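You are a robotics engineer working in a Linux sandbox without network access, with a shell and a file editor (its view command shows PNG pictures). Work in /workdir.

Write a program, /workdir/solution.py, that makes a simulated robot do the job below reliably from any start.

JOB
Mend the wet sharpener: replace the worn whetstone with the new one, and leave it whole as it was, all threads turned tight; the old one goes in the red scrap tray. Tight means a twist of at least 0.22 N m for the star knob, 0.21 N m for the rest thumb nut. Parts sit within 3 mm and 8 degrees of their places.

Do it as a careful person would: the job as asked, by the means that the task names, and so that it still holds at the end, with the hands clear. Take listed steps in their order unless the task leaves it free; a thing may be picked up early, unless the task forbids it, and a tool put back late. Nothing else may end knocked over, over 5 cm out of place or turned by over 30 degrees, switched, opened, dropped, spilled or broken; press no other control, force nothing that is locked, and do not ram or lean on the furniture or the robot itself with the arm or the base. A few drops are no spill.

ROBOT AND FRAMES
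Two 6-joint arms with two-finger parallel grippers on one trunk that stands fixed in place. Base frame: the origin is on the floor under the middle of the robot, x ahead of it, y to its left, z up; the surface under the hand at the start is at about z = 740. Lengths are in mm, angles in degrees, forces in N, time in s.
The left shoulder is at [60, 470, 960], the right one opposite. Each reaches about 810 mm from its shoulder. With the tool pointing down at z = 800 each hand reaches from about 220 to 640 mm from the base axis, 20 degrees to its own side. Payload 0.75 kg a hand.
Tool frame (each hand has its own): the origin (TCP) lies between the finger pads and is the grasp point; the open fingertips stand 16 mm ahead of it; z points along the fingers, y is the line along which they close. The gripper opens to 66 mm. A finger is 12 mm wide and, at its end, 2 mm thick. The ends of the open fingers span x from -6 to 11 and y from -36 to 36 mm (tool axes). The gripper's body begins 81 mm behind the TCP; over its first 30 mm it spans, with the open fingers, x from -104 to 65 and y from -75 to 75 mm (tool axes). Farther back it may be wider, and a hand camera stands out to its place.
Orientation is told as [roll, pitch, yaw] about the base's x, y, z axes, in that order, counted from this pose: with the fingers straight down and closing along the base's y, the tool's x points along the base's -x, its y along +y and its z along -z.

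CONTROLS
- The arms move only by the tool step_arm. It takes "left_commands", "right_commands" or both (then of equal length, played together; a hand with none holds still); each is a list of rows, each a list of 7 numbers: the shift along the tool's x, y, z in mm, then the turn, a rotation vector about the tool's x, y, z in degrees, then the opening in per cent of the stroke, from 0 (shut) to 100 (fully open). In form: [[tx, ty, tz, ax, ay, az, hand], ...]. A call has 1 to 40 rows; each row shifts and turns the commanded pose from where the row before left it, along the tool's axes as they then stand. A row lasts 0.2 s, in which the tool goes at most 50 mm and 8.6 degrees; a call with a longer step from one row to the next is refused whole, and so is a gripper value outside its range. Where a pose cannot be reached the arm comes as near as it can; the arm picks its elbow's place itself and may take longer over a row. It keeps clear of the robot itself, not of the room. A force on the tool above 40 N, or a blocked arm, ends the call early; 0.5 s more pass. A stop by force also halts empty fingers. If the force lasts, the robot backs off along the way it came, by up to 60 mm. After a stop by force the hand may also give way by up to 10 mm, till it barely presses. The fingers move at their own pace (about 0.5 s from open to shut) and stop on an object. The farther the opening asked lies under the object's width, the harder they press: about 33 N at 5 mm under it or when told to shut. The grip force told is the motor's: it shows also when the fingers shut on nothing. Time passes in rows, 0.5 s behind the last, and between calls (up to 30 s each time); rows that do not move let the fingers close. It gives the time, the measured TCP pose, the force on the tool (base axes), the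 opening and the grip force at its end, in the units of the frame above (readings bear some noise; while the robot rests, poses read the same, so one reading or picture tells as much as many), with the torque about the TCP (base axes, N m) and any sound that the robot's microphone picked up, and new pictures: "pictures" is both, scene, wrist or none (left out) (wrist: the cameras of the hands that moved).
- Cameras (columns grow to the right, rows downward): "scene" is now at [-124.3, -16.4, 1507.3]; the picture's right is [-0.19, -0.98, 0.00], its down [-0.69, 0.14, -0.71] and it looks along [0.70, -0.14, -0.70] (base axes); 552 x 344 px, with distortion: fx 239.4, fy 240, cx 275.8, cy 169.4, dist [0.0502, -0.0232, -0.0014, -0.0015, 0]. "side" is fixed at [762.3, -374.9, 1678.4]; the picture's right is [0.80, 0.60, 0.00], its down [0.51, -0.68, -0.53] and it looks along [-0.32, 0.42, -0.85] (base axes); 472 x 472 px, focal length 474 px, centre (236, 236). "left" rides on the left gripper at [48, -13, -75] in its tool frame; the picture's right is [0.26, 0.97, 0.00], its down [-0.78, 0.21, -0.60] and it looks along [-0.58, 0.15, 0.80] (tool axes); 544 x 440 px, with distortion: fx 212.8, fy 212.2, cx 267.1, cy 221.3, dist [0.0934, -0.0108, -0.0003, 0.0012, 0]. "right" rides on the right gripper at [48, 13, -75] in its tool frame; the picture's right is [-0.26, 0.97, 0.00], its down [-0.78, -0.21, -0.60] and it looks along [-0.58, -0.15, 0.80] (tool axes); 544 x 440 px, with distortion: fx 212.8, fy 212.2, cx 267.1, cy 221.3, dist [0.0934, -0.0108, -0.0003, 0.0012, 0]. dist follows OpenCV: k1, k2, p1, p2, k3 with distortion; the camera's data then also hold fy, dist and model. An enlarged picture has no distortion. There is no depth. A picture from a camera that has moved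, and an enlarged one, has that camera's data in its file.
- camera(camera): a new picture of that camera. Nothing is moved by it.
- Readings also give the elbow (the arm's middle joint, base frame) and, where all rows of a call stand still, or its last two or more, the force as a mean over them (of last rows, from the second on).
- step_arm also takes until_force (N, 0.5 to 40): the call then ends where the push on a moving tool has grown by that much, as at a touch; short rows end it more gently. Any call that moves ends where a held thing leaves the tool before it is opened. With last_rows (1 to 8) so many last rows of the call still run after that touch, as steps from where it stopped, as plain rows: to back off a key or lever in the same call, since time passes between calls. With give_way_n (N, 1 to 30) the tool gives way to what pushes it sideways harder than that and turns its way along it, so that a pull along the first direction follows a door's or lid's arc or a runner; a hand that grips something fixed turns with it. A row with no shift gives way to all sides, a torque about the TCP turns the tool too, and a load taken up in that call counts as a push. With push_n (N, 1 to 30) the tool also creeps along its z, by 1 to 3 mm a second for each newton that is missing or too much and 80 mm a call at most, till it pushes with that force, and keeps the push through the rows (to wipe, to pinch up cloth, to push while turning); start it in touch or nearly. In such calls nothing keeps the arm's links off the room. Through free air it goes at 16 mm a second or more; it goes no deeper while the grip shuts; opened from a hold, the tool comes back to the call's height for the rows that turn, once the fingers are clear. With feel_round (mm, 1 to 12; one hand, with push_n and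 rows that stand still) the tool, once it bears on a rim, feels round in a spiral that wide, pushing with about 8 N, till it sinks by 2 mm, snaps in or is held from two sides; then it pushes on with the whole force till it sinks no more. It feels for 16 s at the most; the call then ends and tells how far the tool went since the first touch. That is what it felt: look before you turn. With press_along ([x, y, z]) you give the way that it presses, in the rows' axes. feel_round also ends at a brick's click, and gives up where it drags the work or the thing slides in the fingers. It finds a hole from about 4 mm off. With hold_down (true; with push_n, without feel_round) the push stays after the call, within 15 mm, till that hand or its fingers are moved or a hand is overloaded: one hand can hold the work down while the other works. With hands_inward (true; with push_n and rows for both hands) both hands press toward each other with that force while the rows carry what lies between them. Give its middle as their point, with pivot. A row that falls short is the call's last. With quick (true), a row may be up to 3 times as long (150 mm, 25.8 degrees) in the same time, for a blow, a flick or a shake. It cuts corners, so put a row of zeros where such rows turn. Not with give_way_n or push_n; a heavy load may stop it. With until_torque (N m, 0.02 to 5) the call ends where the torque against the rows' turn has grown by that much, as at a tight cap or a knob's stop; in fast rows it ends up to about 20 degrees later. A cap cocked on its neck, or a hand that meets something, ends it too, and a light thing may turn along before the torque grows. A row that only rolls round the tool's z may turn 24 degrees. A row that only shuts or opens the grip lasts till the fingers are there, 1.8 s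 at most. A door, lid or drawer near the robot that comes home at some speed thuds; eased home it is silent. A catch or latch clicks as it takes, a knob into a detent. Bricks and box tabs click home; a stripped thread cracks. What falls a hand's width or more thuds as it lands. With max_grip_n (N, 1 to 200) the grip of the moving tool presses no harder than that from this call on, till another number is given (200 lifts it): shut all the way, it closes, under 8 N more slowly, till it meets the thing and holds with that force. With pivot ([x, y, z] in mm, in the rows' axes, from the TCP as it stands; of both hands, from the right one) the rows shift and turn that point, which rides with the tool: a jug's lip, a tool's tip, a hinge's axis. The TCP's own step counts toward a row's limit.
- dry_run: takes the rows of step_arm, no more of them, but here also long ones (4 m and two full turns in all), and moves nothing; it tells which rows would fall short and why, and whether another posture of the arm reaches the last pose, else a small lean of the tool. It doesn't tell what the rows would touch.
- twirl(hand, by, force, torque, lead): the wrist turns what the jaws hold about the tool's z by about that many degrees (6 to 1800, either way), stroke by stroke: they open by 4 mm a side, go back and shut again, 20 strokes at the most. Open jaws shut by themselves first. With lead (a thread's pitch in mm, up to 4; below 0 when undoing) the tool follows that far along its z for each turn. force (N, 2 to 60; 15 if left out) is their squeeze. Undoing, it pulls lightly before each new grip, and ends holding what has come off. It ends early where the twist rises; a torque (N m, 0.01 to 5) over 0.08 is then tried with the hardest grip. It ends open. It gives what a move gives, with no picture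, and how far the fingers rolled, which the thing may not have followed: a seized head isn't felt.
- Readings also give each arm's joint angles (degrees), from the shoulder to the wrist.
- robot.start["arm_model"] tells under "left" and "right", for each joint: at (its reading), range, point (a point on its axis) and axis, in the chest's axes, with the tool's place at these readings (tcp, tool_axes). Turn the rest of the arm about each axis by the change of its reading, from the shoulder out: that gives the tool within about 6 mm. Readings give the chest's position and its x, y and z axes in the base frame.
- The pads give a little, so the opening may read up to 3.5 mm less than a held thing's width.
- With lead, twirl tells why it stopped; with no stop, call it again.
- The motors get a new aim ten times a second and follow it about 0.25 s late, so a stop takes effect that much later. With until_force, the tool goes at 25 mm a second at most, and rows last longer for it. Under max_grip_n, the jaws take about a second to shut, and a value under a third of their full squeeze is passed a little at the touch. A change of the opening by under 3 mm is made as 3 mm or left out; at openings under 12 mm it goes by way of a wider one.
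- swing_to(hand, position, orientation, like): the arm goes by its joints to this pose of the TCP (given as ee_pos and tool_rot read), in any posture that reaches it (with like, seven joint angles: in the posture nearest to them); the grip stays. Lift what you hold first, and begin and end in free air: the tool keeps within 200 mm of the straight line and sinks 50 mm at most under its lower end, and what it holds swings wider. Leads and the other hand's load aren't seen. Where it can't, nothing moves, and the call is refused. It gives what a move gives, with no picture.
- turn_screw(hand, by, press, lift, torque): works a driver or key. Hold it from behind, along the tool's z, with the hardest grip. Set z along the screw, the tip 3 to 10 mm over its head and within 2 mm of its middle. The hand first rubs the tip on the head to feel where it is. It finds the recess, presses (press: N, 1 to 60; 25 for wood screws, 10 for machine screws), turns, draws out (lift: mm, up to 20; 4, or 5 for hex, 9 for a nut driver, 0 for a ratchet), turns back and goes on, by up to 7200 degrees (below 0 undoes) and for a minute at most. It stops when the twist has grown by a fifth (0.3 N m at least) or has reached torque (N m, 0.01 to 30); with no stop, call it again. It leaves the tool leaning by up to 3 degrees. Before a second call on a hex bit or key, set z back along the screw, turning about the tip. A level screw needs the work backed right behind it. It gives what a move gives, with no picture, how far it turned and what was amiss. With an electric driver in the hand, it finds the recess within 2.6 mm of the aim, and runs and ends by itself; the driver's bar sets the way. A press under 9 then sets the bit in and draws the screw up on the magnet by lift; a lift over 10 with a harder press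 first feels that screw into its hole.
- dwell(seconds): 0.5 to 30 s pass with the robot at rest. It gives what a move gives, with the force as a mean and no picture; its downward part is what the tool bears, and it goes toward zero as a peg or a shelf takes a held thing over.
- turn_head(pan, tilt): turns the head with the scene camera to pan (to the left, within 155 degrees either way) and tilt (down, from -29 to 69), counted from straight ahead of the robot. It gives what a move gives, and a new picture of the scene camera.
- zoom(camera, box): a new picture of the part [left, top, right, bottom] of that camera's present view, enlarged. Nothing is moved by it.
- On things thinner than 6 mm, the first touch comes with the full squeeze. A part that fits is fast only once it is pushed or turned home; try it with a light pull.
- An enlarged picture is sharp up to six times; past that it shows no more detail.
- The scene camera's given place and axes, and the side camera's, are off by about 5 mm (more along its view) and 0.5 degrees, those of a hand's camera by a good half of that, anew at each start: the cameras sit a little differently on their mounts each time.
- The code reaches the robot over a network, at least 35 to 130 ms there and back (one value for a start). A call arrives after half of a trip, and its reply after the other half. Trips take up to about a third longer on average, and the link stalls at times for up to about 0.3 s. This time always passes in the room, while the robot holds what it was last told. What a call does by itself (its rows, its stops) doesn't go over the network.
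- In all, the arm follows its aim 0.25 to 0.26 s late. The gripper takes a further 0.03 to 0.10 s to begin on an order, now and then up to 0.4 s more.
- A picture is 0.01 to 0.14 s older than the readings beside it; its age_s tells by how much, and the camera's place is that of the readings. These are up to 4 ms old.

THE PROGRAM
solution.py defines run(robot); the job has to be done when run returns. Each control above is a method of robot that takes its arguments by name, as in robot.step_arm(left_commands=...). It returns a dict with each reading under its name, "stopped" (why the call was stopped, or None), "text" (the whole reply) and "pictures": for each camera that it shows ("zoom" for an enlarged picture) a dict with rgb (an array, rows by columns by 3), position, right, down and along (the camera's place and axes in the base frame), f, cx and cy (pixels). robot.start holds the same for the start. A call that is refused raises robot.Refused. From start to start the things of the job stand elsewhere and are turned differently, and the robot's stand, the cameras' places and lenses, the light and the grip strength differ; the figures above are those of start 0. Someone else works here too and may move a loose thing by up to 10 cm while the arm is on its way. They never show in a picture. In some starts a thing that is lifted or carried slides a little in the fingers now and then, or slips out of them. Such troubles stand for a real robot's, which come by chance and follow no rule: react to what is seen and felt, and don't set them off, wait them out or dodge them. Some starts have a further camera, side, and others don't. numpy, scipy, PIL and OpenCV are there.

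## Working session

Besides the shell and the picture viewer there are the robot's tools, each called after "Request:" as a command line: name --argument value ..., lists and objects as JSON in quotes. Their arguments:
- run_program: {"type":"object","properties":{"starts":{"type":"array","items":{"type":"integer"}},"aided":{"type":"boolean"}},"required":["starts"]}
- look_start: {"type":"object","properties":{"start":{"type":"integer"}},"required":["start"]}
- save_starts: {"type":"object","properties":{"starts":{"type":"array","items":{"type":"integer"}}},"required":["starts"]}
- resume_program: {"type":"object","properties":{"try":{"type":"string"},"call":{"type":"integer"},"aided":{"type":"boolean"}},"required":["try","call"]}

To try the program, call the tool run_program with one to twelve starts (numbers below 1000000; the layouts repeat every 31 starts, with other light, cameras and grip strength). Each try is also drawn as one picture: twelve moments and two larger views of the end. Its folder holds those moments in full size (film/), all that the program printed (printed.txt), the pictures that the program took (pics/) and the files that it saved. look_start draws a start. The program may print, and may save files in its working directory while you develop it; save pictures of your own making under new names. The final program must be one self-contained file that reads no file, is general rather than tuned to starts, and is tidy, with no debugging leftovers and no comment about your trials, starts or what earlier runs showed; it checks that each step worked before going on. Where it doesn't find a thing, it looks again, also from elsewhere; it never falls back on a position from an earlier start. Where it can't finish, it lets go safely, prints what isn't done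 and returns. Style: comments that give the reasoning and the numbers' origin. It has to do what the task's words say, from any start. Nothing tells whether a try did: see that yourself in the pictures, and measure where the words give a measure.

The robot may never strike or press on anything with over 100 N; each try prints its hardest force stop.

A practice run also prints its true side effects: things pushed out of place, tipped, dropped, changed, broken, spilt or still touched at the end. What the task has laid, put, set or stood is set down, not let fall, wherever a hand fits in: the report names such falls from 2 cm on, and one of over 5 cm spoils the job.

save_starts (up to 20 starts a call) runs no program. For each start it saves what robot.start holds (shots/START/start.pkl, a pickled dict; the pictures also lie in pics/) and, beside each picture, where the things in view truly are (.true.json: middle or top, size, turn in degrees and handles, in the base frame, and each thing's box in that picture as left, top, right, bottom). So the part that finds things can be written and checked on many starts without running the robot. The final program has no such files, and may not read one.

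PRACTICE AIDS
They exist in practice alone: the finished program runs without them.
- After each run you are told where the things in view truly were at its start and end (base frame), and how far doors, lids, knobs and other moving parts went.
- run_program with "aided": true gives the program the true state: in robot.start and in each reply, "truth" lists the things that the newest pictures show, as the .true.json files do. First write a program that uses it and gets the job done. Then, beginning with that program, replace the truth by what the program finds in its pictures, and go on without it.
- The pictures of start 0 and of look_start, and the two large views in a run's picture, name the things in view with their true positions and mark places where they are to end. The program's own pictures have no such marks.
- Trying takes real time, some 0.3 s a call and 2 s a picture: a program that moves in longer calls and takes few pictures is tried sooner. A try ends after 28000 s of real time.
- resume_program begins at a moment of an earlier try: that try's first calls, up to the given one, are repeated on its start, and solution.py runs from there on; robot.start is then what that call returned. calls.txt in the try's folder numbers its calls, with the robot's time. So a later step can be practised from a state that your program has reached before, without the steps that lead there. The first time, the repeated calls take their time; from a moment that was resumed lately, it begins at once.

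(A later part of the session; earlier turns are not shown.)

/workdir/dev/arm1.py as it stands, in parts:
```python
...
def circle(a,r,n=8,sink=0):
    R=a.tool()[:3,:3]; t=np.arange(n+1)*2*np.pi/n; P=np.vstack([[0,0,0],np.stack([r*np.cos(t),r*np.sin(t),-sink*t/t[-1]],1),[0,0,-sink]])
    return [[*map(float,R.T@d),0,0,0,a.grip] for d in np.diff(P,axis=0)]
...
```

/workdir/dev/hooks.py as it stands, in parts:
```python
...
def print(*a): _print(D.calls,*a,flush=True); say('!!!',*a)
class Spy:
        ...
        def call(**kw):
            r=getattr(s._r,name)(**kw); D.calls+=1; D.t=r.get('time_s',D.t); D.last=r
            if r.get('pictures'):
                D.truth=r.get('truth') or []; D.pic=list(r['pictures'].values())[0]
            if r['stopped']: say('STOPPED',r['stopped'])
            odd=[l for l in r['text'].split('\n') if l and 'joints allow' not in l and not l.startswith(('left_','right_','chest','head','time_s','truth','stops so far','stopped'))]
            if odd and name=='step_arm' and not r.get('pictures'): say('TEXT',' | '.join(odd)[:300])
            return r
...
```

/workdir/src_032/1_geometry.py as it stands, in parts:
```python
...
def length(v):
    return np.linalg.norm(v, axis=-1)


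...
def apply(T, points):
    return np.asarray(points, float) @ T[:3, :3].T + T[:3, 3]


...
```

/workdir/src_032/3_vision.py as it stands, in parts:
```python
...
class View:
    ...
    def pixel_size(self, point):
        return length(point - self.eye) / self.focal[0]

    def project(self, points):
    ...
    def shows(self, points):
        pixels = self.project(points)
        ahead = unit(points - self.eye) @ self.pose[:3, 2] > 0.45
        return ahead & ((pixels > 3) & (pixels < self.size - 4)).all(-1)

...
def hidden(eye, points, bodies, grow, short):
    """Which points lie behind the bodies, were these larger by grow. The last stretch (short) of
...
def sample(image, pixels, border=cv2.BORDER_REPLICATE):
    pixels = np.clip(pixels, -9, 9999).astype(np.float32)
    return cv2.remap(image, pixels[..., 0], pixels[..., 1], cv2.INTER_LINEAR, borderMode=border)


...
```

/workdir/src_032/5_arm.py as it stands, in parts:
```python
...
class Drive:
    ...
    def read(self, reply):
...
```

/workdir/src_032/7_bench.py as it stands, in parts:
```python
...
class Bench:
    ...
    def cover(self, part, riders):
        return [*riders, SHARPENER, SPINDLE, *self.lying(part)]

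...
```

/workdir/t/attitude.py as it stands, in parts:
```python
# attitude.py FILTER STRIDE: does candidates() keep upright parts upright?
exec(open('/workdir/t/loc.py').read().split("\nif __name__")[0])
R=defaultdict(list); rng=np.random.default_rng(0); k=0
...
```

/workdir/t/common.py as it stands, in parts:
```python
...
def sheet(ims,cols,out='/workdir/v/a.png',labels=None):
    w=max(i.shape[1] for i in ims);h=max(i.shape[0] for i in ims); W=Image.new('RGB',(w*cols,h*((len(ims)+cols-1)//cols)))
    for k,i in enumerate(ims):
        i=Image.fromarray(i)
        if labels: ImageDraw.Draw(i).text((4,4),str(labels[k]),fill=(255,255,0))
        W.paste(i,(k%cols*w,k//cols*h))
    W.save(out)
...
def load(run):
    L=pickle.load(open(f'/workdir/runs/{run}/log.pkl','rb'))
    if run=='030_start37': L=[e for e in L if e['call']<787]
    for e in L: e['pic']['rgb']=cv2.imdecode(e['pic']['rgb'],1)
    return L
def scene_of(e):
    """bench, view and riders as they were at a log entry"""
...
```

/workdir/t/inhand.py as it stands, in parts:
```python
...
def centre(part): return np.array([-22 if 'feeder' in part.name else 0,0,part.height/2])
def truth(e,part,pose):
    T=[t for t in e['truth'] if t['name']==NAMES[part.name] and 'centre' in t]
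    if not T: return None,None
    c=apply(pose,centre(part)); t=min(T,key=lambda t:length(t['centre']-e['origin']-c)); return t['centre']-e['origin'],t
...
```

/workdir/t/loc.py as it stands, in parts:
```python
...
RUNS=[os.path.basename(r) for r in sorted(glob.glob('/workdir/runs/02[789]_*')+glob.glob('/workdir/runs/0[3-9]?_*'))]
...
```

```bash
cd /workdir && (OMP_NUM_THREADS=1 python3 t/loc.py knob > /tmp/loc_knob.txt 2>&1 &) ; grep -h "cands\|DROPPED" runs/032*/dbg.txt | cut -c1-260 | head -150
```

```text
   5   cands scrap tray cpu 14 [(26, 0.64, [67.0, 289.0, 0.0], 1), (5, 0.27, [61.0, 264.0, 1.0], 2), (4, 0.23, [69.0, 250.0, 0.0], 1)] TRUE []
   6   cands scrap tray cpu 14 [(70, 1.0, [71.0, -275.0, 0.0], 1), (39, 0.74, [45.0, -275.0, 0.0], 1)] TRUE []
   7   cands new stone cpu 1 [(146, 0.97, [85.0, 276.0, 12.0], 0), (19, 0.35, [68.0, 264.0, 13.0], 2), (10, 0.3, [103.0, 5.0, 159.0], 5)] TRUE [([85.0, 275.0, 22.0], 0)]
   8   cands new stone cpu 1 [(10, 0.22, [-41.0, -47.0, 154.0], 2), (7, 0.2, [-9.0, -243.0, 35.0], 2), (6, 0.18, [18.0, -244.0, 34.0], 4)] TRUE [([85.0, 275.0, 22.0], 0)]
 145 DROPPED left thumb nut [-12.14 276.97  79.18] 30
 152   cands left thumb nut cpu 5 [(41, 1.0, [-4.0, 279.0, 5.0], 2), (25, 0.63, [-3.0, 278.0, 16.0], 176), (20, 0.61, [8.0, 276.0, 17.0], 92)] TRUE [([-4.0, 279.0, 8.0], 0), ([-47.0, -95.0, 129.0], 0)]
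 154   cands left thumb nut cpu 1 [(36, 0.8, [-5.0, 280.0, 3.0], 3), (36, 0.69, [-16.0, 279.0, 14.0], 85), (23, 0.61, [2.0, 270.0, 14.0], 85)] TRUE [([-4.0, 279.0, 8.0], 0), ([-47.0, -95.0, 129.0], 0)]
 257 DROPPED right thumb nut [ -71.2  -225.69  104.41] 45
 264   cands right thumb nut cpu 5 [(41, 1.0, [-70.0, -239.0, 0.0], 1), (34, 0.75, [-79.0, -248.0, 14.0], 86), (32, 0.72, [-82.0, -233.0, 13.0], 89)] TRUE [([-92.0, 272.0, 8.0], 0), ([-70.0, -239.0, 8.0], 0)]
 266   cands right thumb nut cpu 1 [(46, 0.91, [-70.0, -240.0, -0.0], 1), (32, 0.65, [-70.0, -239.0, 18.0], 175), (29, 0.69, [-65.0, -230.0, 13.0], 83)] TRUE [([-92.0, 272.0, 8.0], 0), ([-70.0, -239.0, 8.0], 0)]
 398 DROPPED stone flange [-46.63 211.45 124.3 ] 10
 405   cands stone flange cpu 4 [(39, 0.77, [-54.0, 201.0, 8.0], 24), (26, 0.63, [-56.0, 200.0, 18.0], 17), (10, 0.38, [-9.0, 106.0, 91.0], 2)] TRUE [([-57.0, 201.0, 19.0], 27)]
 407   cands stone flange cpu 0 [(44, 0.68, [-54.0, 202.0, 13.0], 26)] TRUE [([-57.0, 201.0, 19.0], 27)]
   5   cands scrap tray cpu 15 [(29, 0.64, [62.0, 297.0, 1.0], 3), (25, 0.58, [-22.0, 298.0, 0.0], 0), (4, 0.22, [58.0, 262.0, 0.0], 0)] TRUE [([70.0, -275.0, 11.0], 0)]
   6   cands scrap tray cpu 12 [(58, 0.98, [69.0, -276.0, -0.0], 0), (51, 0.82, [-62.0, -178.0, 137.0], 1)] TRUE [([70.0, -275.0, 11.0], 0)]
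   7   cands new stone cpu 2 [(166, 0.98, [85.0, 275.0, 12.0], 0), (19, 0.31, [-82.0, 20.0, 144.0], 6), (14, 0.32, [171.0, 118.0, 110.0], 3)] TRUE [([85.0, 275.0, 22.0], 0)]
   8   cands new stone cpu 1 [(18, 0.31, [-60.0, 10.0, 152.0], 6), (5, 0.17, [17.0, -223.0, 34.0], 2), (4, 0.16, [18.0, -234.0, 34.0], 3)] TRUE [([85.0, 275.0, 22.0], 0)]
 149 DROPPED left thumb nut [   2.01 -254.66  102.13] 0
 156   cands left thumb nut cpu 4 [(42, 1.0, [2.0, -252.0, 5.0], 1), (29, 0.68, [3.0, -252.0, 21.0], 177), (29, 0.69, [-9.0, -255.0, 18.0], 88)] TRUE [([3.0, -252.0, 12.0], 0), ([-47.0, -95.0, 129.0], 0)]
 158   cands left thumb nut cpu 1 [(47, 0.9, [3.0, -252.0, 4.0], 0), (29, 0.63, [-8.0, -245.0, 16.0], 91), (28, 0.59, [4.0, -252.0, 24.0], 176)] TRUE [([3.0, -252.0, 12.0], 0), ([-47.0, -95.0, 129.0], 0)]
 265 DROPPED right thumb nut [ -63.77 -290.27   94.93] 30
 272   cands right thumb nut cpu 4 [(41, 1.0, [-56.0, -281.0, 1.0], 1), (38, 0.79, [-53.0, -293.0, 14.0], 89), (32, 0.72, [-68.0, -284.0, 14.0], 86)] TRUE [([-89.0, -271.0, 8.0], 0), ([-57.0, -281.0, 8.0], 0)]
 274   cands right thumb nut cpu 1 [(33, 0.76, [-57.0, -281.0, 0.0], 1), (29, 0.68, [-50.0, -274.0, 15.0], 80), (27, 0.59, [-62.0, -289.0, 14.0], 95)] TRUE [([-89.0, -271.0, 8.0], 0), ([-57.0, -281.0, 8.0], 0)]
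 296 DROPPED tool rest [ -44.41 -323.57  167.81] 0
 304   cands tool rest cpu 169 [(23, 0.37, [60.0, -226.0, 37.0], 13), (13, 0.46, [-77.0, -437.0, 109.0], 20), (11, 0.24, [-27.0, -316.0, 31.0], 14)] TRUE [([-30.0, -281.0, 30.0], 131)]
 306   cands tool rest cpu 476 [(38, 0.42, [-69.0, 39.0, 141.0], 23), (32, 0.39, [-64.0, 39.0, 122.0], 11), (31, 0.37, [-71.0, 44.0, 146.0], 23)] TRUE [([-30.0, -281.0, 30.0], 131)]
 307   cands tool rest cpu 304 [(45, 0.51, [-6.0, -262.0, 56.0], 25), (37, 0.46, [1.0, -275.0, 33.0], 12), (17, 0.3, [24.0, 6.0, 138.0], 10)] TRUE [([-30.0, -281.0, 30.0], 131)]
 309   cands tool rest cpu 6 [(46, 0.5, [-10.0, -286.0, 25.0], 20), (29, 0.38, [3.0, -269.0, 31.0], 20), (11, 0.23, [13.0, -280.0, 46.0], 25)] TRUE [([-30.0, -281.0, 30.0], 131)]
 314   cands tool rest cpu 150 [(13, 0.26, [-27.0, -317.0, 31.0], 14), (12, 0.31, [-79.0, -394.0, 86.0], 24), (10, 0.25, [52.0, -235.0, 57.0], 22)] TRUE [([-30.0, -281.0, 30.0], 131)]
 316   cands tool rest cpu 424 [(34, 0.4, [-71.0, 39.0, 143.0], 23), (34, 0.39, [-71.0, 45.0, 146.0], 23), (29, 0.37, [-65.0, 38.0, 121.0], 11)] TRUE [([-30.0, -281.0, 30.0], 131)]
 317   cands tool rest cpu 293 [(42, 0.49, [-6.0, -263.0, 55.0], 22), (38, 0.47, [1.0, -275.0, 33.0], 12), (21, 0.33, [12.0, -20.0, 132.0], 1)] TRUE [([-30.0, -281.0, 30.0], 131)]
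 320   cands tool rest cpu 141 [(26, 0.39, [67.0, -226.0, 37.0], 10), (21, 0.36, [60.0, -226.0, 37.0], 14), (14, 0.32, [-69.0, -395.0, 88.0], 24)] TRUE [([-30.0, -281.0, 30.0], 131)]
 322   cands tool rest cpu 429 [(36, 0.4, [-70.0, 39.0, 143.0], 23), (34, 0.4, [-63.0, 43.0, 121.0], 11), (33, 0.39, [-63.0, 35.0, 122.0], 10)] TRUE [([-30.0, -281.0, 30.0], 131)]
 323   cands tool rest cpu 297 [(41, 0.49, [-6.0, -262.0, 56.0], 25), (36, 0.46, [1.0, -275.0, 33.0], 12), (19, 0.32, [13.0, -22.0, 132.0], 1)] TRUE [([-30.0, -281.0, 30.0], 131)]
 326   cands tool rest cpu 143 [(24, 0.38, [66.0, -226.0, 37.0], 10), (22, 0.36, [59.0, -226.0, 37.0], 14), (12, 0.3, [-78.0, -394.0, 86.0], 23)] TRUE [([-30.0, -281.0, 30.0], 131)]
 328   cands tool rest cpu 453 [(39, 0.42, [-69.0, 44.0, 140.0], 23), (35, 0.4, [-62.0, 52.0, 124.0], 11), (33, 0.38, [-88.0, 25.0, 175.0], 22)] TRUE [([-30.0, -281.0, 30.0], 131)]
 329   cands tool rest cpu 316 [(41, 0.49, [-6.0, -262.0, 56.0], 25), (37, 0.46, [0.0, -275.0, 33.0], 12), (22, 0.34, [14.0, -23.0, 132.0], 1)] TRUE [([-30.0, -281.0, 30.0], 131)]
 332   cands tool rest cpu 145 [(24, 0.38, [67.0, -225.0, 37.0], 10), (23, 0.37, [60.0, -226.0, 37.0], 13), (13, 0.27, [-31.0, -231.0, 41.0], 21)] TRUE [([-30.0, -281.0, 30.0], 131)]
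 334   cands tool rest cpu 481 [(37, 0.41, [-71.0, 40.0, 143.0], 23), (29, 0.37, [-69.0, 34.0, 143.0], 22), (29, 0.37, [-63.0, 43.0, 121.0], 11)] TRUE [([-30.0, -281.0, 30.0], 131)]
 335   cands tool rest cpu 334 [(48, 0.53, [-5.0, -263.0, 56.0], 25), (35, 0.45, [1.0, -275.0, 33.0], 12), (20, 0.33, [13.0, -22.0, 132.0], 2)] TRUE [([-30.0, -281.0, 30.0], 131)]
 337   cands tool rest cpu 6 [(49, 0.47, [4.0, -288.0, 56.0], 23), (47, 0.51, [-12.0, -286.0, 24.0], 20), (10, 0.23, [13.0, -280.0, 47.0], 25)] TRUE [([-30.0, -281.0, 30.0], 131)]
   5   cands scrap tray cpu 17 [(29, 0.64, [66.0, 298.0, 0.0], 0), (24, 0.57, [-20.0, 298.0, 0.0], 0), (4, 0.24, [59.0, 262.0, 0.0], 0)] TRUE [([70.0, -275.0, 11.0], 0)]
   6   cands scrap tray cpu 12 [(62, 1.0, [70.0, -275.0, 0.0], 2), (49, 0.79, [-73.0, -177.0, 137.0], 0)] TRUE [([70.0, -275.0, 11.0], 0)]
   7   cands new stone cpu 1 [(165, 0.98, [86.0, 275.0, 11.0], 0), (13, 0.26, [-86.0, 22.0, 145.0], 2), (10, 0.22, [-40.0, 50.0, 152.0], 1)] TRUE [([85.0, 275.0, 22.0], 0)]
   8   cands new stone cpu 1 [(21, 0.34, [-68.0, 13.0, 151.0], 6), (6, 0.18, [-11.0, -234.0, 36.0], 8), (4, 0.15, [13.0, -232.0, 34.0], 1)] TRUE [([85.0, 275.0, 22.0], 0)]
  47 DROPPED drip feeder [ -48.28 -292.39  128.16] 20
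  54   cands drip feeder cpu 64 [(79, 1.0, [-66.0, -322.0, -1.0], 0), (15, 0.53, [-146.0, -325.0, 24.0], 88), (13, 0.45, [-97.0, -366.0, 26.0], 91)] TRUE [([-77.0, -341.0, 36.0], 0)]
  56   cands drip feeder cpu 3 [(93, 1.0, [-66.0, -322.0, -2.0], 1), (23, 0.56, [-95.0, -299.0, 26.0], 87), (10, 0.39, [-88.0, -365.0, 27.0], 88)] TRUE [([-77.0, -341.0, 36.0], 0)]
 138 DROPPED left thumb nut [ -77.8  -286.84  180.17] 45
 146   cands left thumb nut cpu 4 [(33, 0.77, [-59.0, -180.0, 13.0], 84), (32, 1.0, [-66.0, -169.0, -0.0], 2), (25, 0.67, [-65.0, -169.0, 16.0], 176)] TRUE [([-67.0, -168.0, 8.0], 180), ([-47.0, -95.0, 129.0], 0)]
 149   cands left thumb nut cpu 1 [(58, 0.87, [-66.0, -168.0, 15.0], 178), (45, 0.89, [-67.0, -169.0, -2.0], 6), (27, 0.65, [-60.0, -162.0, 11.0], 86)] TRUE [([-67.0, -168.0, 8.0], 180), ([-47.0, -95.0, 129.0], 0)]
 307 DROPPED right thumb nut [ -42.02 -326.49  135.53] 0
 314   cands right thumb nut cpu 5 [(27, 0.68, [-13.0, -366.0, 32.0], 90), (24, 0.61, [-36.0, -328.0, 83.0], 94), (21, 0.59, [-58.0, -362.0, 76.0], 88)] TRUE [([-90.0, 271.0, 8.0], 0), ([145.0, -202.0, 18.0], 90)]
 317   cands right thumb nut cpu 1 [(15, 0.45, [-28.0, -338.0, 34.0], 89), (12, 0.42, [-1.0, -363.0, 36.0], 90), (11, 0.38, [-9.0, -357.0, 37.0], 179)] TRUE [([-90.0, 271.0, 8.0], 0), ([145.0, -202.0, 18.0], 90)]
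 320   cands right thumb nut cpu 1 [(18, 0.52, [-40.0, -336.0, 32.0], 85), (17, 0.49, [-67.0, -335.0, 83.0], 87), (12, 0.4, [-66.0, -340.0, 77.0], 89)] TRUE [([-90.0, 271.0, 8.0], 0), ([145.0, -202.0, 18.0], 90)]
 322   cands right thumb nut cpu 1 [(26, 0.59, [-64.0, -362.0, 72.0], 90), (20, 0.52, [-70.0, -344.0, 75.0], 89), (16, 0.52, [-56.0, -353.0, 13.0], 91)] TRUE [([-90.0, 271.0, 8.0], 0), ([145.0, -202.0, 18.0], 90)]
 326   cands right thumb nut cpu 4 [(24, 0.63, [-17.0, -366.0, 31.0], 86), (21, 0.61, [-83.0, -391.0, 13.0], 90), (19, 0.62, [32.0, -368.0, 36.0], 87)] TRUE [([-90.0, 271.0, 8.0], 0), ([145.0, -202.0, 18.0], 90)]
 329   cands right thumb nut cpu 1 [(15, 0.46, [-9.0, -344.0, 35.0], 96), (12, 0.41, [-27.0, -336.0, 36.0], 90), (11, 0.4, [-22.0, -335.0, 28.0], 91)] TRUE [([-90.0, 271.0, 8.0], 0), ([145.0, -202.0, 18.0], 90)]
 332   cands right thumb nut cpu 1 [(28, 0.56, [-102.0, -380.0, 38.0], 90), (23, 0.54, [-95.0, -378.0, 38.0], 90), (18, 0.5, [-90.0, -358.0, 39.0], 90)] TRUE [([-90.0, 271.0, 8.0], 0), ([145.0, -202.0, 18.0], 90)]
 337   cands right thumb nut cpu 4 [(24, 0.63, [-17.0, -369.0, 35.0], 86), (21, 0.61, [-91.0, -367.0, 33.0], 92), (20, 0.57, [-83.0, -394.0, 24.0], 87)] TRUE [([-90.0, 271.0, 8.0], 0), ([145.0, -202.0, 18.0], 90)]
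 340   cands right thumb nut cpu 1 [(19, 0.51, [-29.0, -338.0, 36.0], 86), (16, 0.47, [-22.0, -340.0, 29.0], 90), (12, 0.4, [-23.0, -351.0, 36.0], 90)] TRUE [([-90.0, 271.0, 8.0], 0), ([145.0, -202.0, 18.0], 90)]
 343   cands right thumb nut cpu 1 [(25, 0.55, [-94.0, -351.0, 70.0], 90), (23, 0.55, [-92.0, -348.0, 64.0], 90), (21, 0.51, [-105.0, -337.0, 62.0], 90)] TRUE [([-90.0, 271.0, 8.0], 0), ([145.0, -202.0, 18.0], 90)]
 345   cands right thumb nut cpu 0 [(28, 0.59, [-78.0, -379.0, 35.0], 90), (28, 0.61, [-98.0, -372.0, 39.0], 89), (7, 0.33, [-76.0, -366.0, 14.0], 86)] TRUE [([-90.0, 271.0, 8.0], 0), ([145.0, -202.0, 18.0], 90)]
 352   cands right thumb nut cpu 4 [(33, 0.71, [-91.0, -367.0, 31.0], 91), (20, 0.57, [-83.0, -394.0, 25.0], 88), (19, 0.56, [-98.0, -394.0, 38.0], 88)] TRUE [([-90.0, 271.0, 8.0], 0), ([145.0, -202.0, 18.0], 90)]
 354   cands right thumb nut cpu 1 [(26, 0.57, [-92.0, -348.0, 65.0], 90), (20, 0.49, [-103.0, -341.0, 65.0], 90), (13, 0.42, [-115.0, -378.0, 35.0], 87)] TRUE [([-90.0, 271.0, 8.0], 0), ([145.0, -202.0, 18.0], 90)]
 373   cands right thumb nut cpu 4 [(27, 0.65, [-88.0, -333.0, 76.0], 92), (12, 0.55, [-36.0, -339.0, 38.0], 179), (11, 1.0, [-66.0, -281.0, 12.0], 91)] TRUE [([-90.0, 271.0, 8.0], 0), ([145.0, -202.0, 18.0], 90)]
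 375   cands right thumb nut cpu 1 [(27, 0.6, [-74.0, -313.0, 83.0], 90), (26, 0.59, [-106.0, -333.0, 73.0], 87), (19, 0.51, [-89.0, -336.0, 74.0], 92)] TRUE [([-90.0, 271.0, 8.0], 0), ([145.0, -202.0, 18.0], 90)]
   5   cands scrap tray cpu 19 [(28, 0.62, [66.0, 296.0, 0.0], 0), (25, 0.58, [-20.0, 296.0, -0.0], 0), (4, 0.24, [64.0, 254.0, 0.0], 1)] TRUE [([70.0, -275.0, 11.0], 0)]
   6   cands scrap tray cpu 13 [(66, 1.0, [71.0, -275.0, 0.0], 2), (54, 0.82, [-57.0, -198.0, 121.0], 0), (52, 0.79, [-74.0, -187.0, 137.0], 0)] TRUE [([70.0, -275.0, 11.0], 0)]
   7   cands new stone cpu 1 [(165, 0.97, [86.0, 275.0, 11.0], 0), (15, 0.33, [169.0, 188.0, 110.0], 2), (12, 0.23, [-42.0, 45.0, 152.0], 1)] TRUE [([85.0, 275.0, 22.0], 0)]
   8   cands new stone cpu 1 [(8, 0.21, [-10.0, -236.0, 35.0], 7), (7, 0.19, [-43.0, -42.0, 152.0], 2), (3, 0.13, [16.0, -233.0, 34.0], 2)] TRUE [([85.0, 275.0, 22.0], 0)]
  43 DROPPED drip feeder [  -7.12 -289.48  114.13] 20
  50   cands drip feeder cpu 71 [(65, 0.93, [14.0, -268.0, 35.0], 90), (38, 0.73, [16.0, -269.0, 29.0], 90), (22, 0.58, [23.0, -332.0, 29.0], 90)] TRUE [([20.0, -305.0, 51.0], 90)]
  52   cands drip feeder cpu 3 [(64, 0.89, [16.0, -270.0, 29.0], 86), (25, 0.63, [23.0, -332.0, 29.0], 92), (14, 0.37, [14.0, -298.0, 24.0], 1)] TRUE [([20.0, -305.0, 51.0], 90)]
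 214 DROPPED left thumb nut [ -63.71 -288.51   72.65] 45
 221   cands left thumb nut cpu 4 [(42, 1.0, [-55.0, -304.0, 1.0], 2), (30, 0.7, [-60.0, -315.0, 14.0], 86), (30, 0.69, [-67.0, -308.0, 13.0], 86)] TRUE [([-56.0, -304.0, 8.0], 0), ([-47.0, -95.0, 129.0], 0)]
 223   cands left thumb nut cpu 1 [(43, 0.86, [-56.0, -304.0, 1.0], 1), (21, 0.53, [-65.0, -310.0, 14.0], 91), (19, 0.55, [-50.0, -295.0, 14.0], 84)] TRUE [([-56.0, -304.0, 8.0], 0), ([-47.0, -95.0, 129.0], 0)]
 296 DROPPED right thumb nut [ -17.19 -239.83   78.21] 0
 303   cands right thumb nut cpu 5 [(40, 1.0, [19.0, -239.0, 5.0], 1), (34, 0.76, [-49.0, -291.0, 29.0], 91), (34, 0.74, [20.0, -238.0, 20.0], 179)] TRUE [([-56.0, -304.0, 8.0], 0), ([19.0, -238.0, 12.0], 180)]
 305   cands right thumb nut cpu 1 [(59, 0.86, [19.0, -239.0, 21.0], 178), (38, 0.81, [18.0, -240.0, 4.0], 7), (24, 0.61, [26.0, -232.0, 16.0], 83)] TRUE [([-56.0, -304.0, 8.0], 0), ([19.0, -238.0, 12.0], 180)]
 396 DROPPED tool rest [ -46.28 -162.73   65.5 ] 0
 403   cands tool rest cpu 162 [(170, 0.95, [-37.0, -154.0, 1.0], 1), (123, 0.79, [-45.0, -155.0, 11.0], 5), (119, 0.78, [-35.0, -157.0, 14.0], 4)] TRUE [([-36.0, -154.0, 9.0], 0)]
 405   cands tool rest cpu 9 [(188, 0.99, [-37.0, -154.0, 1.0], 1), (143, 0.85, [-37.0, -155.0, 11.0], 8), (143, 0.84, [-42.0, -155.0, 14.0], 5)] TRUE [([-36.0, -154.0, 9.0], 0)]
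 488 DROPPED star knob [ -65.23 -289.42   70.13] 30
 495   cands star knob cpu 7 [(16, 0.62, [-88.0, -273.0, 36.0], 178), (14, 0.59, [-60.0, -312.0, 29.0], 91), (13, 0.55, [-63.0, -310.0, 37.0], 178)] TRUE [([-72.0, -290.0, 24.0], 20)]
 497   cands star knob cpu 3 [(25, 0.82, [-71.0, -286.0, 7.0], 1), (23, 0.76, [-62.0, -282.0, 18.0], 56), (19, 0.54, [-95.0, -279.0, 40.0], 86)] TRUE [([-72.0, -290.0, 24.0], 20)]
   5   cands scrap tray cpu 14 [(25, 0.62, [66.0, 290.0, 0.0], 1), (24, 0.59, [-22.0, 290.0, -0.0], 0), (4, 0.24, [58.0, 266.0, 0.0], 0)] TRUE []
   6   cands scrap tray cpu 17 [(68, 1.0, [71.0, -275.0, 0.0], 1), (22, 0.56, [47.0, -275.0, -0.0], 0)] TRUE []
   7   cands new stone cpu 1 [(157, 0.99, [85.0, 275.0, 12.0], 0), (18, 0.35, [163.0, 147.0, 86.0], 4), (17, 0.32, [68.0, 265.0, 13.0], 2)] TRUE [([85.0, 275.0, 22.0], 0)]
   8   cands new stone cpu 2 [(10, 0.22, [-36.0, -44.0, 153.0], 2), (5, 0.17, [20.0, -242.0, 34.0], 6), (3, 0.14, [-11.0, -241.0, 35.0], 2)] TRUE [([85.0, 275.0, 22.0], 0)]
  45 DROPPED drip feeder [  5.85 175.2  109.34] 20
  52   cands drip feeder cpu 72 [(82, 0.94, [-27.0, 184.0, -1.0], 1), (7, 0.32, [122.0, 213.0, 58.0], 86), (7, 0.27, [130.0, 281.0, 56.0], 91)] TRUE [([-49.0, 190.0, 36.0], 0)]
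  54   cands drip feeder cpu 4 [(83, 0.99, [-27.0, 185.0, -2.0], 1), (26, 0.59, [-17.0, 220.0, 28.0], 89), (14, 0.44, [-76.0, 195.0, 27.0], 89)] TRUE [([-49.0, 190.0, 36.0], 0)]
 128 DROPPED left thumb nut [-19.83 300.89  74.74] 30
 135   cands left thumb nut cpu 5 [(41, 1.0, [-19.0, 293.0, 1.0], 1), (35, 0.75, [-12.0, 304.0, 14.0], 91), (32, 0.73, [-28.0, 301.0, 13.0], 86)] TRUE [([-19.0, 293.0, 8.0], 0), ([-47.0, -95.0, 129.0], 0)]
 137   cands left thumb nut cpu 1 [(49, 0.93, [-19.0, 293.0, -1.0], 0), (28, 0.61, [-31.0, 293.0, 13.0], 84), (22, 0.53, [-18.0, 291.0, 20.0], 175)] TRUE [([-19.0, 293.0, 8.0], 0), ([-47.0, -95.0, 129.0], 0)]
 223 DROPPED right thumb nut [ -59.7  -290.66   71.61] 45
 230   cands right thumb nut cpu 4 [(41, 1.0, [-52.0, -303.0, -0.0], 1), (31, 0.72, [-60.0, -313.0, 14.0], 85), (31, 0.7, [-52.0, -303.0, 15.0], 177)] TRUE [([-19.0, 293.0, 8.0], 0), ([-52.0, -303.0, 8.0], 0)]
 232   cands right thumb nut cpu 1 [(40, 0.9, [-72.0, -281.0, 0.0], 1), (27, 0.64, [-77.0, -292.0, 14.0], 87), (25, 0.59, [-64.0, -291.0, 14.0], 90)] TRUE [([-19.0, 293.0, 8.0], 0), ([-71.0, -281.0, 8.0], 0)]
 255 DROPPED tool rest [ -15.98 -287.44  129.41] 0
 262   cands tool rest cpu 168 [(128, 0.84, [19.0, -225.0, 18.0], 7), (88, 0.69, [19.0, -230.0, 28.0], 3), (72, 0.61, [20.0, -237.0, 42.0], 19)] TRUE [([21.0, -226.0, 27.0], 7)]
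 264   cands tool rest cpu 8 [(154, 0.9, [26.0, -202.0, 18.0], 7), (124, 0.8, [28.0, -206.0, 31.0], 1), (100, 0.7, [29.0, -208.0, 37.0], 18)] TRUE [([28.0, -203.0, 26.0], 7)]
 369 DROPPED star knob [-31.8  193.57 157.55] 45
 376   cands star knob cpu 6 [(20, 0.83, [-16.0, 187.0, 78.0], 55), (19, 0.91, [-27.0, 193.0, 69.0], 1), (17, 0.76, [-29.0, 181.0, 79.0], 57)] TRUE [([-24.0, 193.0, 86.0], 45)]
 378   cands star knob cpu 1 [(27, 0.82, [-27.0, 192.0, 71.0], 3), (25, 0.75, [-17.0, 188.0, 78.0], 52), (19, 0.62, [-32.0, 181.0, 78.0], 55)] TRUE [([-24.0, 193.0, 86.0], 45)]
   5   cands scrap tray cpu 12 [(28, 0.63, [66.0, 294.0, 0.0], 1), (25, 0.58, [-20.0, 294.0, -0.0], 0), (4, 0.24, [61.0, 259.0, 0.0], 1)] TRUE [([70.0, -275.0, 11.0], 0)]
   6   cands scrap tray cpu 15 [(66, 0.99, [68.0, -276.0, -0.0], 0), (55, 0.8, [-70.0, -199.0, 133.0], 1)] TRUE [([70.0, -275.0, 11.0], 0)]
   7   cands new stone cpu 1 [(160, 0.97, [84.0, 275.0, 13.0], 0), (19, 0.33, [68.0, 269.0, 11.0], 1), (9, 0.21, [-47.0, 43.0, 153.0], 1)] TRUE [([85.0, 275.0, 22.0], 0)]
   8   cands new stone cpu 1 [(8, 0.21, [-9.0, -239.0, 36.0], 5), (4, 0.15, [16.0, -233.0, 34.0], 2), (3, 0.12, [-10.0, -285.0, 35.0], 5)] TRUE [([85.0, 275.0, 22.0], 0)]
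 144 DROPPED left thumb nut [-58.89 179.76  84.99] 0
 151   cands left thumb nut cpu 4 [(41, 1.0, [-59.0, 181.0, 1.0], 1), (32, 0.73, [-68.0, 190.0, 14.0], 90), (28, 0.67, [-59.0, 181.0, 16.0], 176)] TRUE [([-59.0, 180.0, 8.0], 0), ([-47.0, -95.0, 129.0], 0)]
 154   cands left thumb nut cpu 1 [(15, 0.44, [-73.0, 191.0, 13.0], 78), (12, 0.39, [-65.0, 192.0, 13.0], 88), (8, 0.33, [-53.0, 203.0, 13.0], 92)] TRUE [([23.0, 153.0, 8.0], 0), ([-47.0, -95.0, 129.0], 0)]
 156   cands left thumb nut cpu 11 [(39, 0.98, [24.0, 153.0, -0.0], 2), (34, 0.73, [30.0, 155.0, 17.0], 174), (27, 0.8, [32.0, 153.0, 13.0], 88)] TRUE [([23.0, 153.0, 8.0], 0), ([-47.0, -95.0, 129.0], 0)]
 157   cands left thumb nut cpu 12 [(23, 0.73, [-61.0, -91.0, 136.0], 3), (18, 0.52, [-36.0, 8.0, 148.0], 179), (11, 0.42, [114.0, -18.0, 131.0], 179)] TRUE [([23.0, 153.0, 8.0], 0), ([-47.0, -95.0, 129.0], 0)]
 160   cands left thumb nut cpu 1 [(37, 0.81, [24.0, 153.0, -0.0], 3), (29, 0.61, [25.0, 151.0, 17.0], 178), (21, 0.58, [26.0, 144.0, 14.0], 85)] TRUE [([23.0, 153.0, 8.0], 0), ([-47.0, -95.0, 129.0], 0)]
 366 DROPPED star knob [ -76.89 -131.28  155.94] 45
 374   cands star knob cpu 7 [(23, 0.77, [-9.0, -25.0, 118.0], 56), (21, 0.63, [-45.0, -101.0, 139.0], 56), (15, 0.64, [-36.0, -174.0, 24.0], 95)] TRUE [([-72.0, -234.0, 17.0], 90)]
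 376   cands star knob cpu 2 [(28, 0.72, [12.0, -50.0, 121.0], 90), (28, 0.72, [4.0, -28.0, 118.0], 88), (22, 0.65, [0.0, -39.0, 116.0], 61)] TRUE [([-72.0, -234.0, 17.0], 90)]
 382   cands star knob cpu 7 [(23, 0.76, [-52.0, -72.0, 135.0], 179), (13, 0.58, [110.0, -8.0, 136.0], 179), (12, 0.69, [108.0, -12.0, 129.0], 89)] TRUE [([-72.0, -234.0, 17.0], 90)]
 386   cands star knob cpu 1 [(18, 0.52, [-67.0, -86.0, 108.0], 56), (16, 0.43, [-55.0, -98.0, 139.0], 58), (16, 0.42, [-45.0, -79.0, 157.0], 177)] TRUE [([-72.0, -234.0, 17.0], 90)]
 388   cands star knob cpu 1 [(17, 0.56, [111.0, -15.0, 123.0], 62), (15, 0.53, [83.0, -3.0, 121.0], 56), (14, 0.52, [90.0, 17.0, 122.0], 57)] TRUE [([-72.0, -234.0, 17.0], 90)]
 393   cands star knob cpu 6 [(20, 0.75, [211.0, -10.0, 107.0], 179), (16, 0.83, [221.0, 17.0, 99.0], 91), (15, 0.66, [218.0, -3.0, 118.0], 179)] TRUE [([-72.0, -234.0, 17.0], 90)]
 400   cands star knob cpu 0 [] TRUE [([-72.0, -234.0, 17.0], 90)]
 404   cands star knob cpu 0 [] TRUE [([-72.0, -234.0, 17.0], 90)]
 407   cands star knob cpu 0 [] TRUE [([-72.0, -234.0, 17.0], 90)]
 412   cands star knob cpu 4 [(16, 0.7, [41.0, 25.0, 125.0], 178), (16, 0.67, [14.0, 90.0, 100.0], 59), (14, 0.63, [52.0, 26.0, 125.0], 179)] TRUE [([-72.0, -234.0, 17.0], 90)]
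 414   cands star knob cpu 1 [(17, 0.73, [35.0, 28.0, 119.0], 91), (16, 0.7, [52.0, 26.0, 125.0], 179), (14, 0.6, [39.0, 46.0, 111.0], 56)] TRUE [([-72.0, -234.0, 17.0], 90)]
 420   cands star knob cpu 7 [(16, 0.8, [165.0, -22.0, 122.0], 56), (14, 0.55, [-9.0, -18.0, 139.0], 177), (14, 0.71, [148.0, -15.0, 115.0], 3)] TRUE [([-72.0, -234.0, 17.0], 90)]
 425   cands star knob cpu 0 [(12, 0.76, [132.0, 3.0, 120.0], 55), (7, 0.57, [135.0, 4.0, 121.0], 91), (7, 0.61, [146.0, -6.0, 114.0], 57)] TRUE [([-72.0, -234.0, 17.0], 90)]
 430   cands star knob cpu 0 [] TRUE [([-72.0, -234.0, 17.0], 90)]
 432   cands star knob cpu 19 [(17, 0.74, [0.0, 0.0, 123.0], 0), (17, 0.68, [18.0, 143.0, 28.0], 94), (16, 0.63, [65.0, -6.0, 118.0], 90)] TRUE [([-72.0, -234.0, 17.0], 90)]
 433   cands star knob cpu 18 [(20, 0.83, [-5.0, 0.0, 120.0], 1), (15, 0.7, [-100.0, -363.0, 85.0], 90), (15, 0.58, [-107.0, -266.0, 37.0], 178)] TRUE [([-72.0, -234.0, 17.0], 90)]
 435   cands star knob cpu 1 [(18, 0.57, [-2.0, -15.0, 135.0], 88), (18, 0.56, [-13.0, -5.0, 134.0], 92), (17, 0.57, [-9.0, -1.0, 127.0], 91)] TRUE [([-72.0, -234.0, 17.0], 90)]
 443   cands star knob cpu 5 [(17, 0.71, [-71.0, -91.0, 114.0], 58), (16, 0.64, [30.0, 35.0, 114.0], 59), (15, 0.77, [0.0, -0.0, 123.0], 0)] TRUE [([-72.0, -234.0, 17.0], 90)]
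 447   cands star knob cpu 1 [(33, 0.7, [-52.0, -107.0, 127.0], 6), (27, 0.6, [-53.0, -110.0, 132.0], 178), (26, 0.74, [-65.0, -85.0, 113.0], 56)] TRUE [([-72.0, -234.0, 17.0], 90)]
 452   cands star knob cpu 6 [(18, 0.71, [-56.0, -173.0, 24.0], 89), (17, 0.62, [-53.0, -104.0, 157.0], 177), (13, 0.53, [-46.0, -110.0, 157.0], 177)] TRUE [([-72.0, -234.0, 17.0], 90)]
 454   cands star knob cpu 1 [(17, 0.56, [-59.0, -185.0, 18.0], 58), (17, 0.52, [-45.0, -178.0, 26.0], 175), (15, 0.53, [-44.0, -172.0, 24.0], 90)] TRUE [([-72.0, -234.0, 17.0], 90)]
 459   cands star knob cpu 6 [(30, 0.8, [-31.0, -111.0, 119.0], 54), (27, 0.79, [-52.0, -112.0, 134.0], 175), (20, 0.65, [-42.0, -107.0, 134.0], 57)] TRUE [([-72.0, -234.0, 17.0], 90)]
 461   cands star knob cpu 1 [(26, 0.67, [-24.0, -94.0, 100.0], 56), (26, 0.66, [-29.0, -103.0, 114.0], 52), (24, 0.58, [-53.0, -118.0, 121.0], 89)] TRUE [([-72.0, -234.0, 17.0], 90)]
 465   cands star knob cpu 6 [(21, 0.74, [-6.0, -7.0, 126.0], 56), (20, 0.68, [-7.0, -19.0, 140.0], 179), (16, 0.69, [-65.0, -16.0, 125.0], 178)] TRUE [([-72.0, -234.0, 17.0], 90)]
 467   cands star knob cpu 2 [(24, 0.67, [-9.0, -5.0, 127.0], 53), (17, 0.54, [-15.0, -2.0, 135.0], 91), (17, 0.58, [-8.0, -2.0, 125.0], 91)] TRUE [([-72.0, -234.0, 17.0], 90)]
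 472   cands star knob cpu 9 [(15, 0.66, [-34.0, 43.0, 112.0], 58), (15, 0.64, [-66.0, 78.0, 115.0], 91), (15, 0.64, [113.0, -21.0, 136.0], 179)] TRUE [([-72.0, -234.0, 17.0], 90)]
 474   cands star knob cpu 2 [(26, 0.7, [-21.0, 42.0, 109.0], 58), (23, 0.61, [-38.0, 35.0, 125.0], 179), (22, 0.65, [-18.0, 60.0, 120.0], 93)] TRUE [([-72.0, -234.0, 17.0], 90)]
 479   cands star knob cpu 5 [(18, 0.68, [-41.0, -3.0, 120.0], 86), (16, 0.8, [91.0, 23.0, 116.0], 1), (15, 0.66, [50.0, 34.0, 120.0], 90)] TRUE [([-72.0, -234.0, 17.0], 90)]
 481   cands star knob cpu 2 [(21, 0.63, [-41.0, 3.0, 119.0], 90), (21, 0.59, [-50.0, -4.0, 123.0], 90), (14, 0.48, [-49.0, 4.0, 127.0], 178)] TRUE [([-72.0, -234.0, 17.0], 90)]
 487   cands star knob cpu 5 [(23, 0.77, [25.0, 4.0, 115.0], 58), (14, 0.57, [-62.0, 73.0, 122.0], 180), (13, 0.61, [-32.0, 24.0, 113.0], 58)] TRUE [([-72.0, -234.0, 17.0], 90)]
 489   cands star knob cpu 1 [(24, 0.68, [26.0, -1.0, 113.0], 54), (16, 0.54, [35.0, -15.0, 130.0], 177), (16, 0.55, [47.0, -11.0, 113.0], 61)] TRUE [([-72.0, -234.0, 17.0], 90)]
 493   cands star knob cpu 8 [(19, 0.76, [136.0, 37.0, 129.0], 91), (17, 0.81, [144.0, 38.0, 119.0], 58), (16, 0.78, [-6.0, 99.0, 104.0], 94)] TRUE [([-72.0, -234.0, 17.0], 90)]
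 495   cands star knob cpu 1 [(15, 0.6, [119.0, 6.0, 114.0], 0), (14, 0.53, [128.0, 14.0, 122.0], 57), (11, 0.43, [137.0, 31.0, 129.0], 89)] TRUE [([-72.0, -234.0, 17.0], 90)]
 499   cands star knob cpu 6 [(25, 0.82, [159.0, 8.0, 136.0], 177), (23, 0.77, [134.0, 6.0, 120.0], 54), (16, 0.68, [202.0, 62.0, 66.0], 90)] TRUE [([-72.0, -234.0, 17.0], 90)]
```

```bash
cd /workdir && cat > t/fp.py <<'EOF'
# fp.py RUN part call... : whole pictures with the truth ringed
exec(open('/workdir/t/inhand.py').read().split("if __name__")[0])
L={e['call']:e for e in load(sys.argv[1])}; ims=[]
for c in map(int,sys.argv[3:]):
    e=L[c]; b,v,Q,riders=scene_of(e); p=Q[sys.argv[2]]; tc,t=truth(e,p,p.pose); im=e['pic']['rgb'].copy()
    if tc is not None: cv2.circle(im,tuple(map(int,v.project(tc))),int(30/v.pixel_size(tc)),(255,0,255),1)
    ims.append(im)
sheet(ims,3,labels=sys.argv[3:])
EOF
OMP_NUM_THREADS=1 python3 t/fp.py 032_start70 "star knob" 374 376 432 433 447 459
```

```text
(no output)
```

View /workdir/v/a.png

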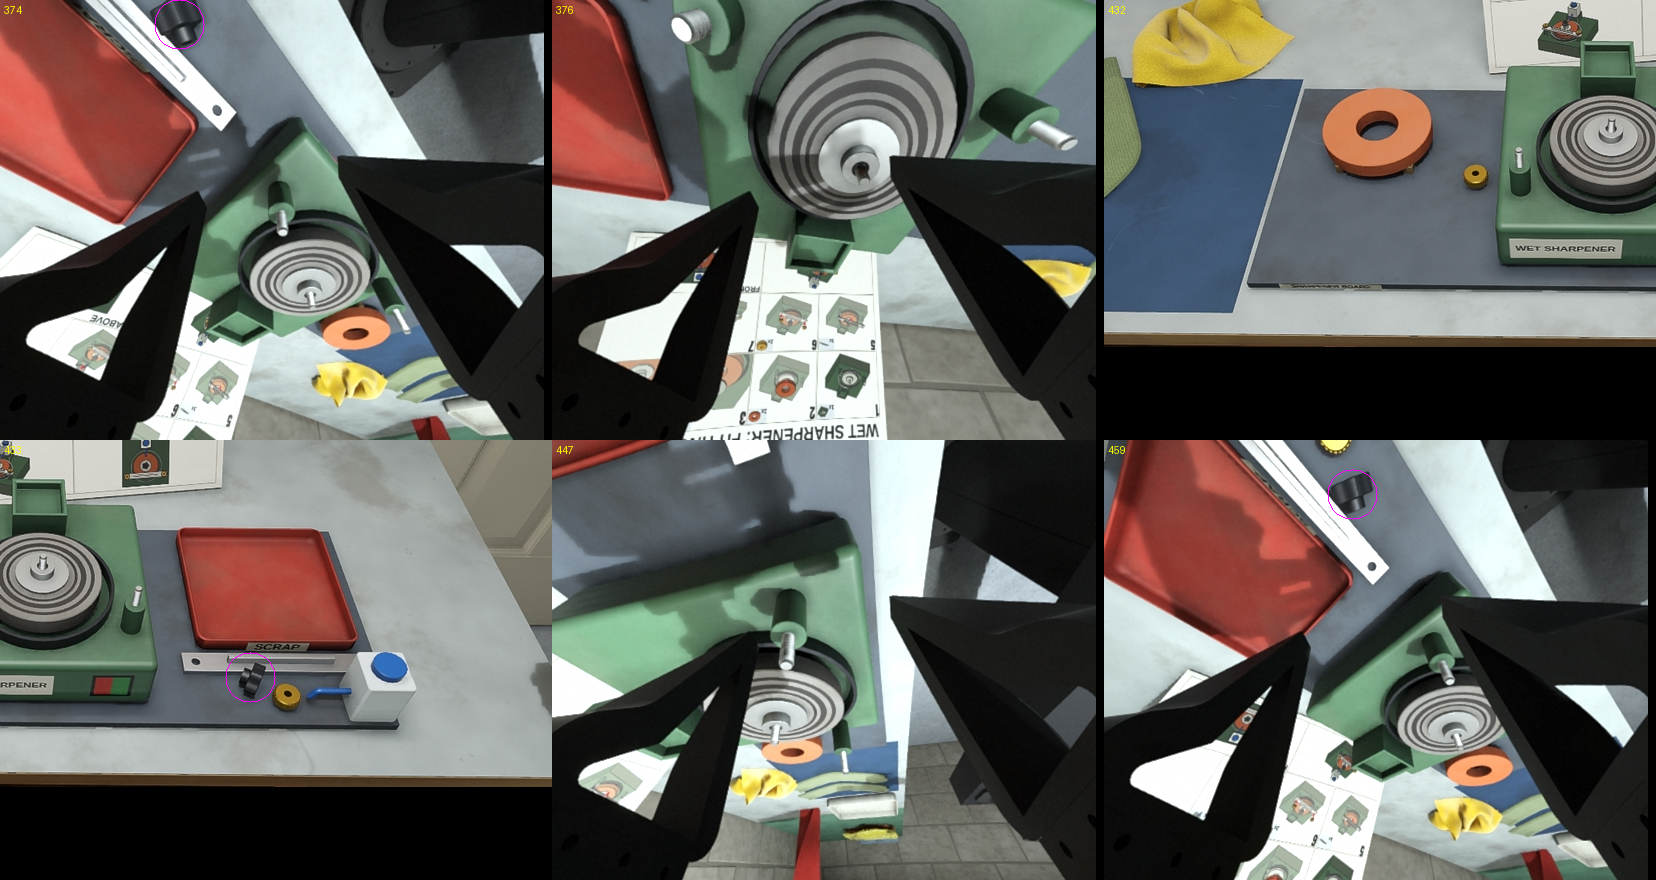

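```bash
cd /workdir && cat /tmp/loc_knob.txt; cat > t/col.py <<'EOF'
# interior colours of parts where they truly are
exec(open('/workdir/t/loc.py').read().split("\nif __name__")[0])
R=defaultdict(list)
for run in RUNS[::int(sys.argv[1])]:
    for k,e in enumerate(load(run)):
        if not e['truth'] or (e['kind']=='look' and k%2): continue
        b,v,Q,riders=scene_of(e); Lp=np.percentile(v.lab[::4,::4,0],[50,90])
        for name,p in Q.items():
            if p.pose is None or name==e.get('held'): continue
            c,t=truth(e,p,p.pose)
            if c is None or length(c-apply(p.pose,centre(p)))>3: continue
            pts=apply(p.pose,p.middle+.8*(p.points[::len(p.points)//150+1]-p.middle)); n=len(pts)
            pts=pts[v.shows(pts)]
            if len(pts)<n*.6: continue
            top=pts+ (v.eye-pts)/length(v.eye-pts)[:,None]*0
            pts=pts[~hidden(v.eye,pts,b.cover(p,riders),1,12)]
            if len(pts)<n*.6: continue
            lab=sample(v.lab,v.project(pts)[None])[0]
            R[name.replace('left ','').replace('right ',''),e['kind']].append((lab,Lp,run,e['call']))
pickle.dump(dict(R),open('/tmp/col.pkl','wb'))
for k,r in sorted(R.items()):
    m=np.array([[*np.median(x[0],0),np.median(x[0][:,0])/x[1][1]] for x in r])
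    print(k,len(m)); 
    for j,n in enumerate(['L','a','b','L/L90']): print('     ',n,np.percentile(m[:,j],[0,1,10,50,90,99,100]))
EOF
time OMP_NUM_THREADS=1 python3 t/col.py 2
```

```text
('drip feeder', 'look') 113
      L [24.44 25.38 46.31 65.56 76.79 83.67 88.63]
      a [-3.95 -3.63 -1.41  0.36  2.77  4.67  4.87]
      b [-38.11 -37.27 -33.48 -17.33  -1.31   1.21   3.1 ]
      L/L90 [0.29 0.31 0.56 0.76 0.87 0.95 0.96]
('drip feeder', 'zoom') 117
      L [64.55 64.65 66.12 71.13 76.83 81.83 81.9 ]
      a [-3.78 -3.73 -3.09 -0.78  0.1   0.4   0.42]
      b [-11.56  -9.9   -8.05  -5.23  -1.23   0.35   0.44]
      L/L90 [0.76 0.76 0.79 0.82 0.86 0.91 0.92]
('new stone', 'look') 151
      L [46.75 49.3  63.82 74.51 82.15 85.81 87.25]
      a [ 9.33 11.4  16.02 20.39 23.07 24.67 25.41]
      b [21.6  22.36 25.23 29.05 31.7  35.12 36.58]
      L/L90 [0.56 0.58 0.76 0.86 0.91 0.95 0.97]
('new stone', 'zoom') 7
      L [71.72 71.72 71.73 78.58 78.62 78.65 78.65]
      a [18.75 18.75 18.82 18.88 19.25 19.27 19.27]
      b [29.35 29.36 29.39 30.29 30.46 30.49 30.49]
      L/L90 [0.86 0.86 0.86 0.87 0.87 0.88 0.88]
('scrap tray', 'look') 108
      L [38.67 39.51 46.64 53.88 64.01 68.05 72.49]
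      a [27.99 28.11 30.17 33.28 36.44 41.13 42.47]
      b [14.7  15.31 16.73 20.45 23.9  27.78 28.65]
      L/L90 [0.43 0.48 0.54 0.63 0.76 0.95 1.  ]
('scrap tray', 'zoom') 19
      L [51.48 51.48 51.94 57.61 60.44 64.82 65.6 ]
      a [32.38 32.53 33.28 35.17 37.32 37.88 37.95]
      b [20.05 20.09 21.17 22.51 24.95 25.73 25.9 ]
      L/L90 [0.64 0.64 0.65 0.68 0.69 0.69 0.69]
('star knob', 'look') 418
      L [ 8.24 12.52 20.73 36.14 43.87 64.38 71.58]
      a [-2.29 -2.08 -1.06  0.2   1.48  2.73  3.15]
      b [-8.76 -7.2  -5.15 -2.52 -0.07  1.79  2.84]
      L/L90 [0.1  0.15 0.23 0.42 0.49 0.67 0.79]
('star knob', 'zoom') 129
      L [37.96 38.01 39.7  44.94 50.19 51.69 52.02]
      a [-0.74 -0.72 -0.4   0.81  1.4   2.    2.05]
      b [-6.51 -6.48 -5.48 -1.91 -0.02  0.51  0.56]
      L/L90 [0.46 0.47 0.48 0.51 0.56 0.57 0.57]
('stone flange', 'look') 190
      L [35.5  47.45 61.31 68.48 81.64 97.07 99.78]
      a [-3.22 -3.1  -2.12 -0.43  1.19  2.86  2.95]
      b [-6.65 -6.18 -2.57  0.27  2.49  5.18  5.84]
      L/L90 [0.37 0.55 0.7  0.79 0.93 1.07 1.07]
('stone flange', 'zoom') 2
      L [80.18 80.18 80.19 80.22 80.25 80.26 80.26]
      a [-0.58 -0.58 -0.57 -0.56 -0.55 -0.54 -0.54]
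      b [1.44 1.44 1.45 1.47 1.49 1.49 1.49]
      L/L90 [0.96 0.96 0.96 0.97 0.98 0.98 0.98]
('thumb nut', 'look') 432
      L [22.38 24.71 34.35 66.49 91.7  99.55 99.82]
      a [-11.2   -9.8   -4.39   0.92   4.07   6.49  16.93]
      b [-0.45  0.3  27.05 41.59 52.72 58.16 61.81]
      L/L90 [0.29 0.33 0.41 0.76 1.05 1.18 1.44]
('thumb nut', 'zoom') 148
      L [64.68 67.54 71.42 78.65 86.29 89.94 93.78]
      a [-10.19  -4.82  -3.3   -0.09   2.75   3.4    3.58]
      b [ 3.2   3.4  46.8  51.21 56.23 59.02 59.2 ]
      L/L90 [0.78 0.79 0.86 0.9  0.98 1.03 1.06]
('tool rest', 'look') 153
      L [50.57 52.39 67.44 84.06 94.83 99.62 99.79]
      a [-3.   -2.83 -1.51  0.    1.35  2.67  3.55]
      b [-8.39 -5.62 -4.02 -0.94  0.48  3.07  4.95]
      L/L90 [0.6  0.66 0.75 0.97 1.07 1.13 1.17]
('tool rest', 'zoom') 120
      L [66.69 78.88 80.54 88.24 94.25 97.15 97.33]
      a [-1.61 -1.58 -1.05  0.37  1.67  2.14  2.18]
      b [-5.16 -5.05 -4.27  0.04  1.37  3.83  4.04]
      L/L90 [0.81 0.9  0.96 1.   1.07 1.13 1.13]
('worn stone', 'look') 141
      L [36.96 40.14 45.61 53.78 66.56 72.77 75.75]
      a [-2.14 -1.97 -1.33  0.21  1.32  2.64  2.79]
      b [-5.94 -5.74 -2.18  0.91  3.63  6.59  8.27]
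      L/L90 [0.46 0.48 0.55 0.62 0.75 0.83 0.87]
('worn stone', 'zoom') 13
      L [61.67 61.7  62.38 71.06 71.65 71.8  71.82]
      a [-0.6  -0.49  0.3   1.57  1.58  1.59  1.59]
      b [2.69 2.69 3.04 4.6  4.66 4.71 4.71]
      L/L90 [0.73 0.73 0.74 0.8  0.81 0.81 0.81]
real	1m4.520s
user	1m2.548s
sys	0m1.071s
```

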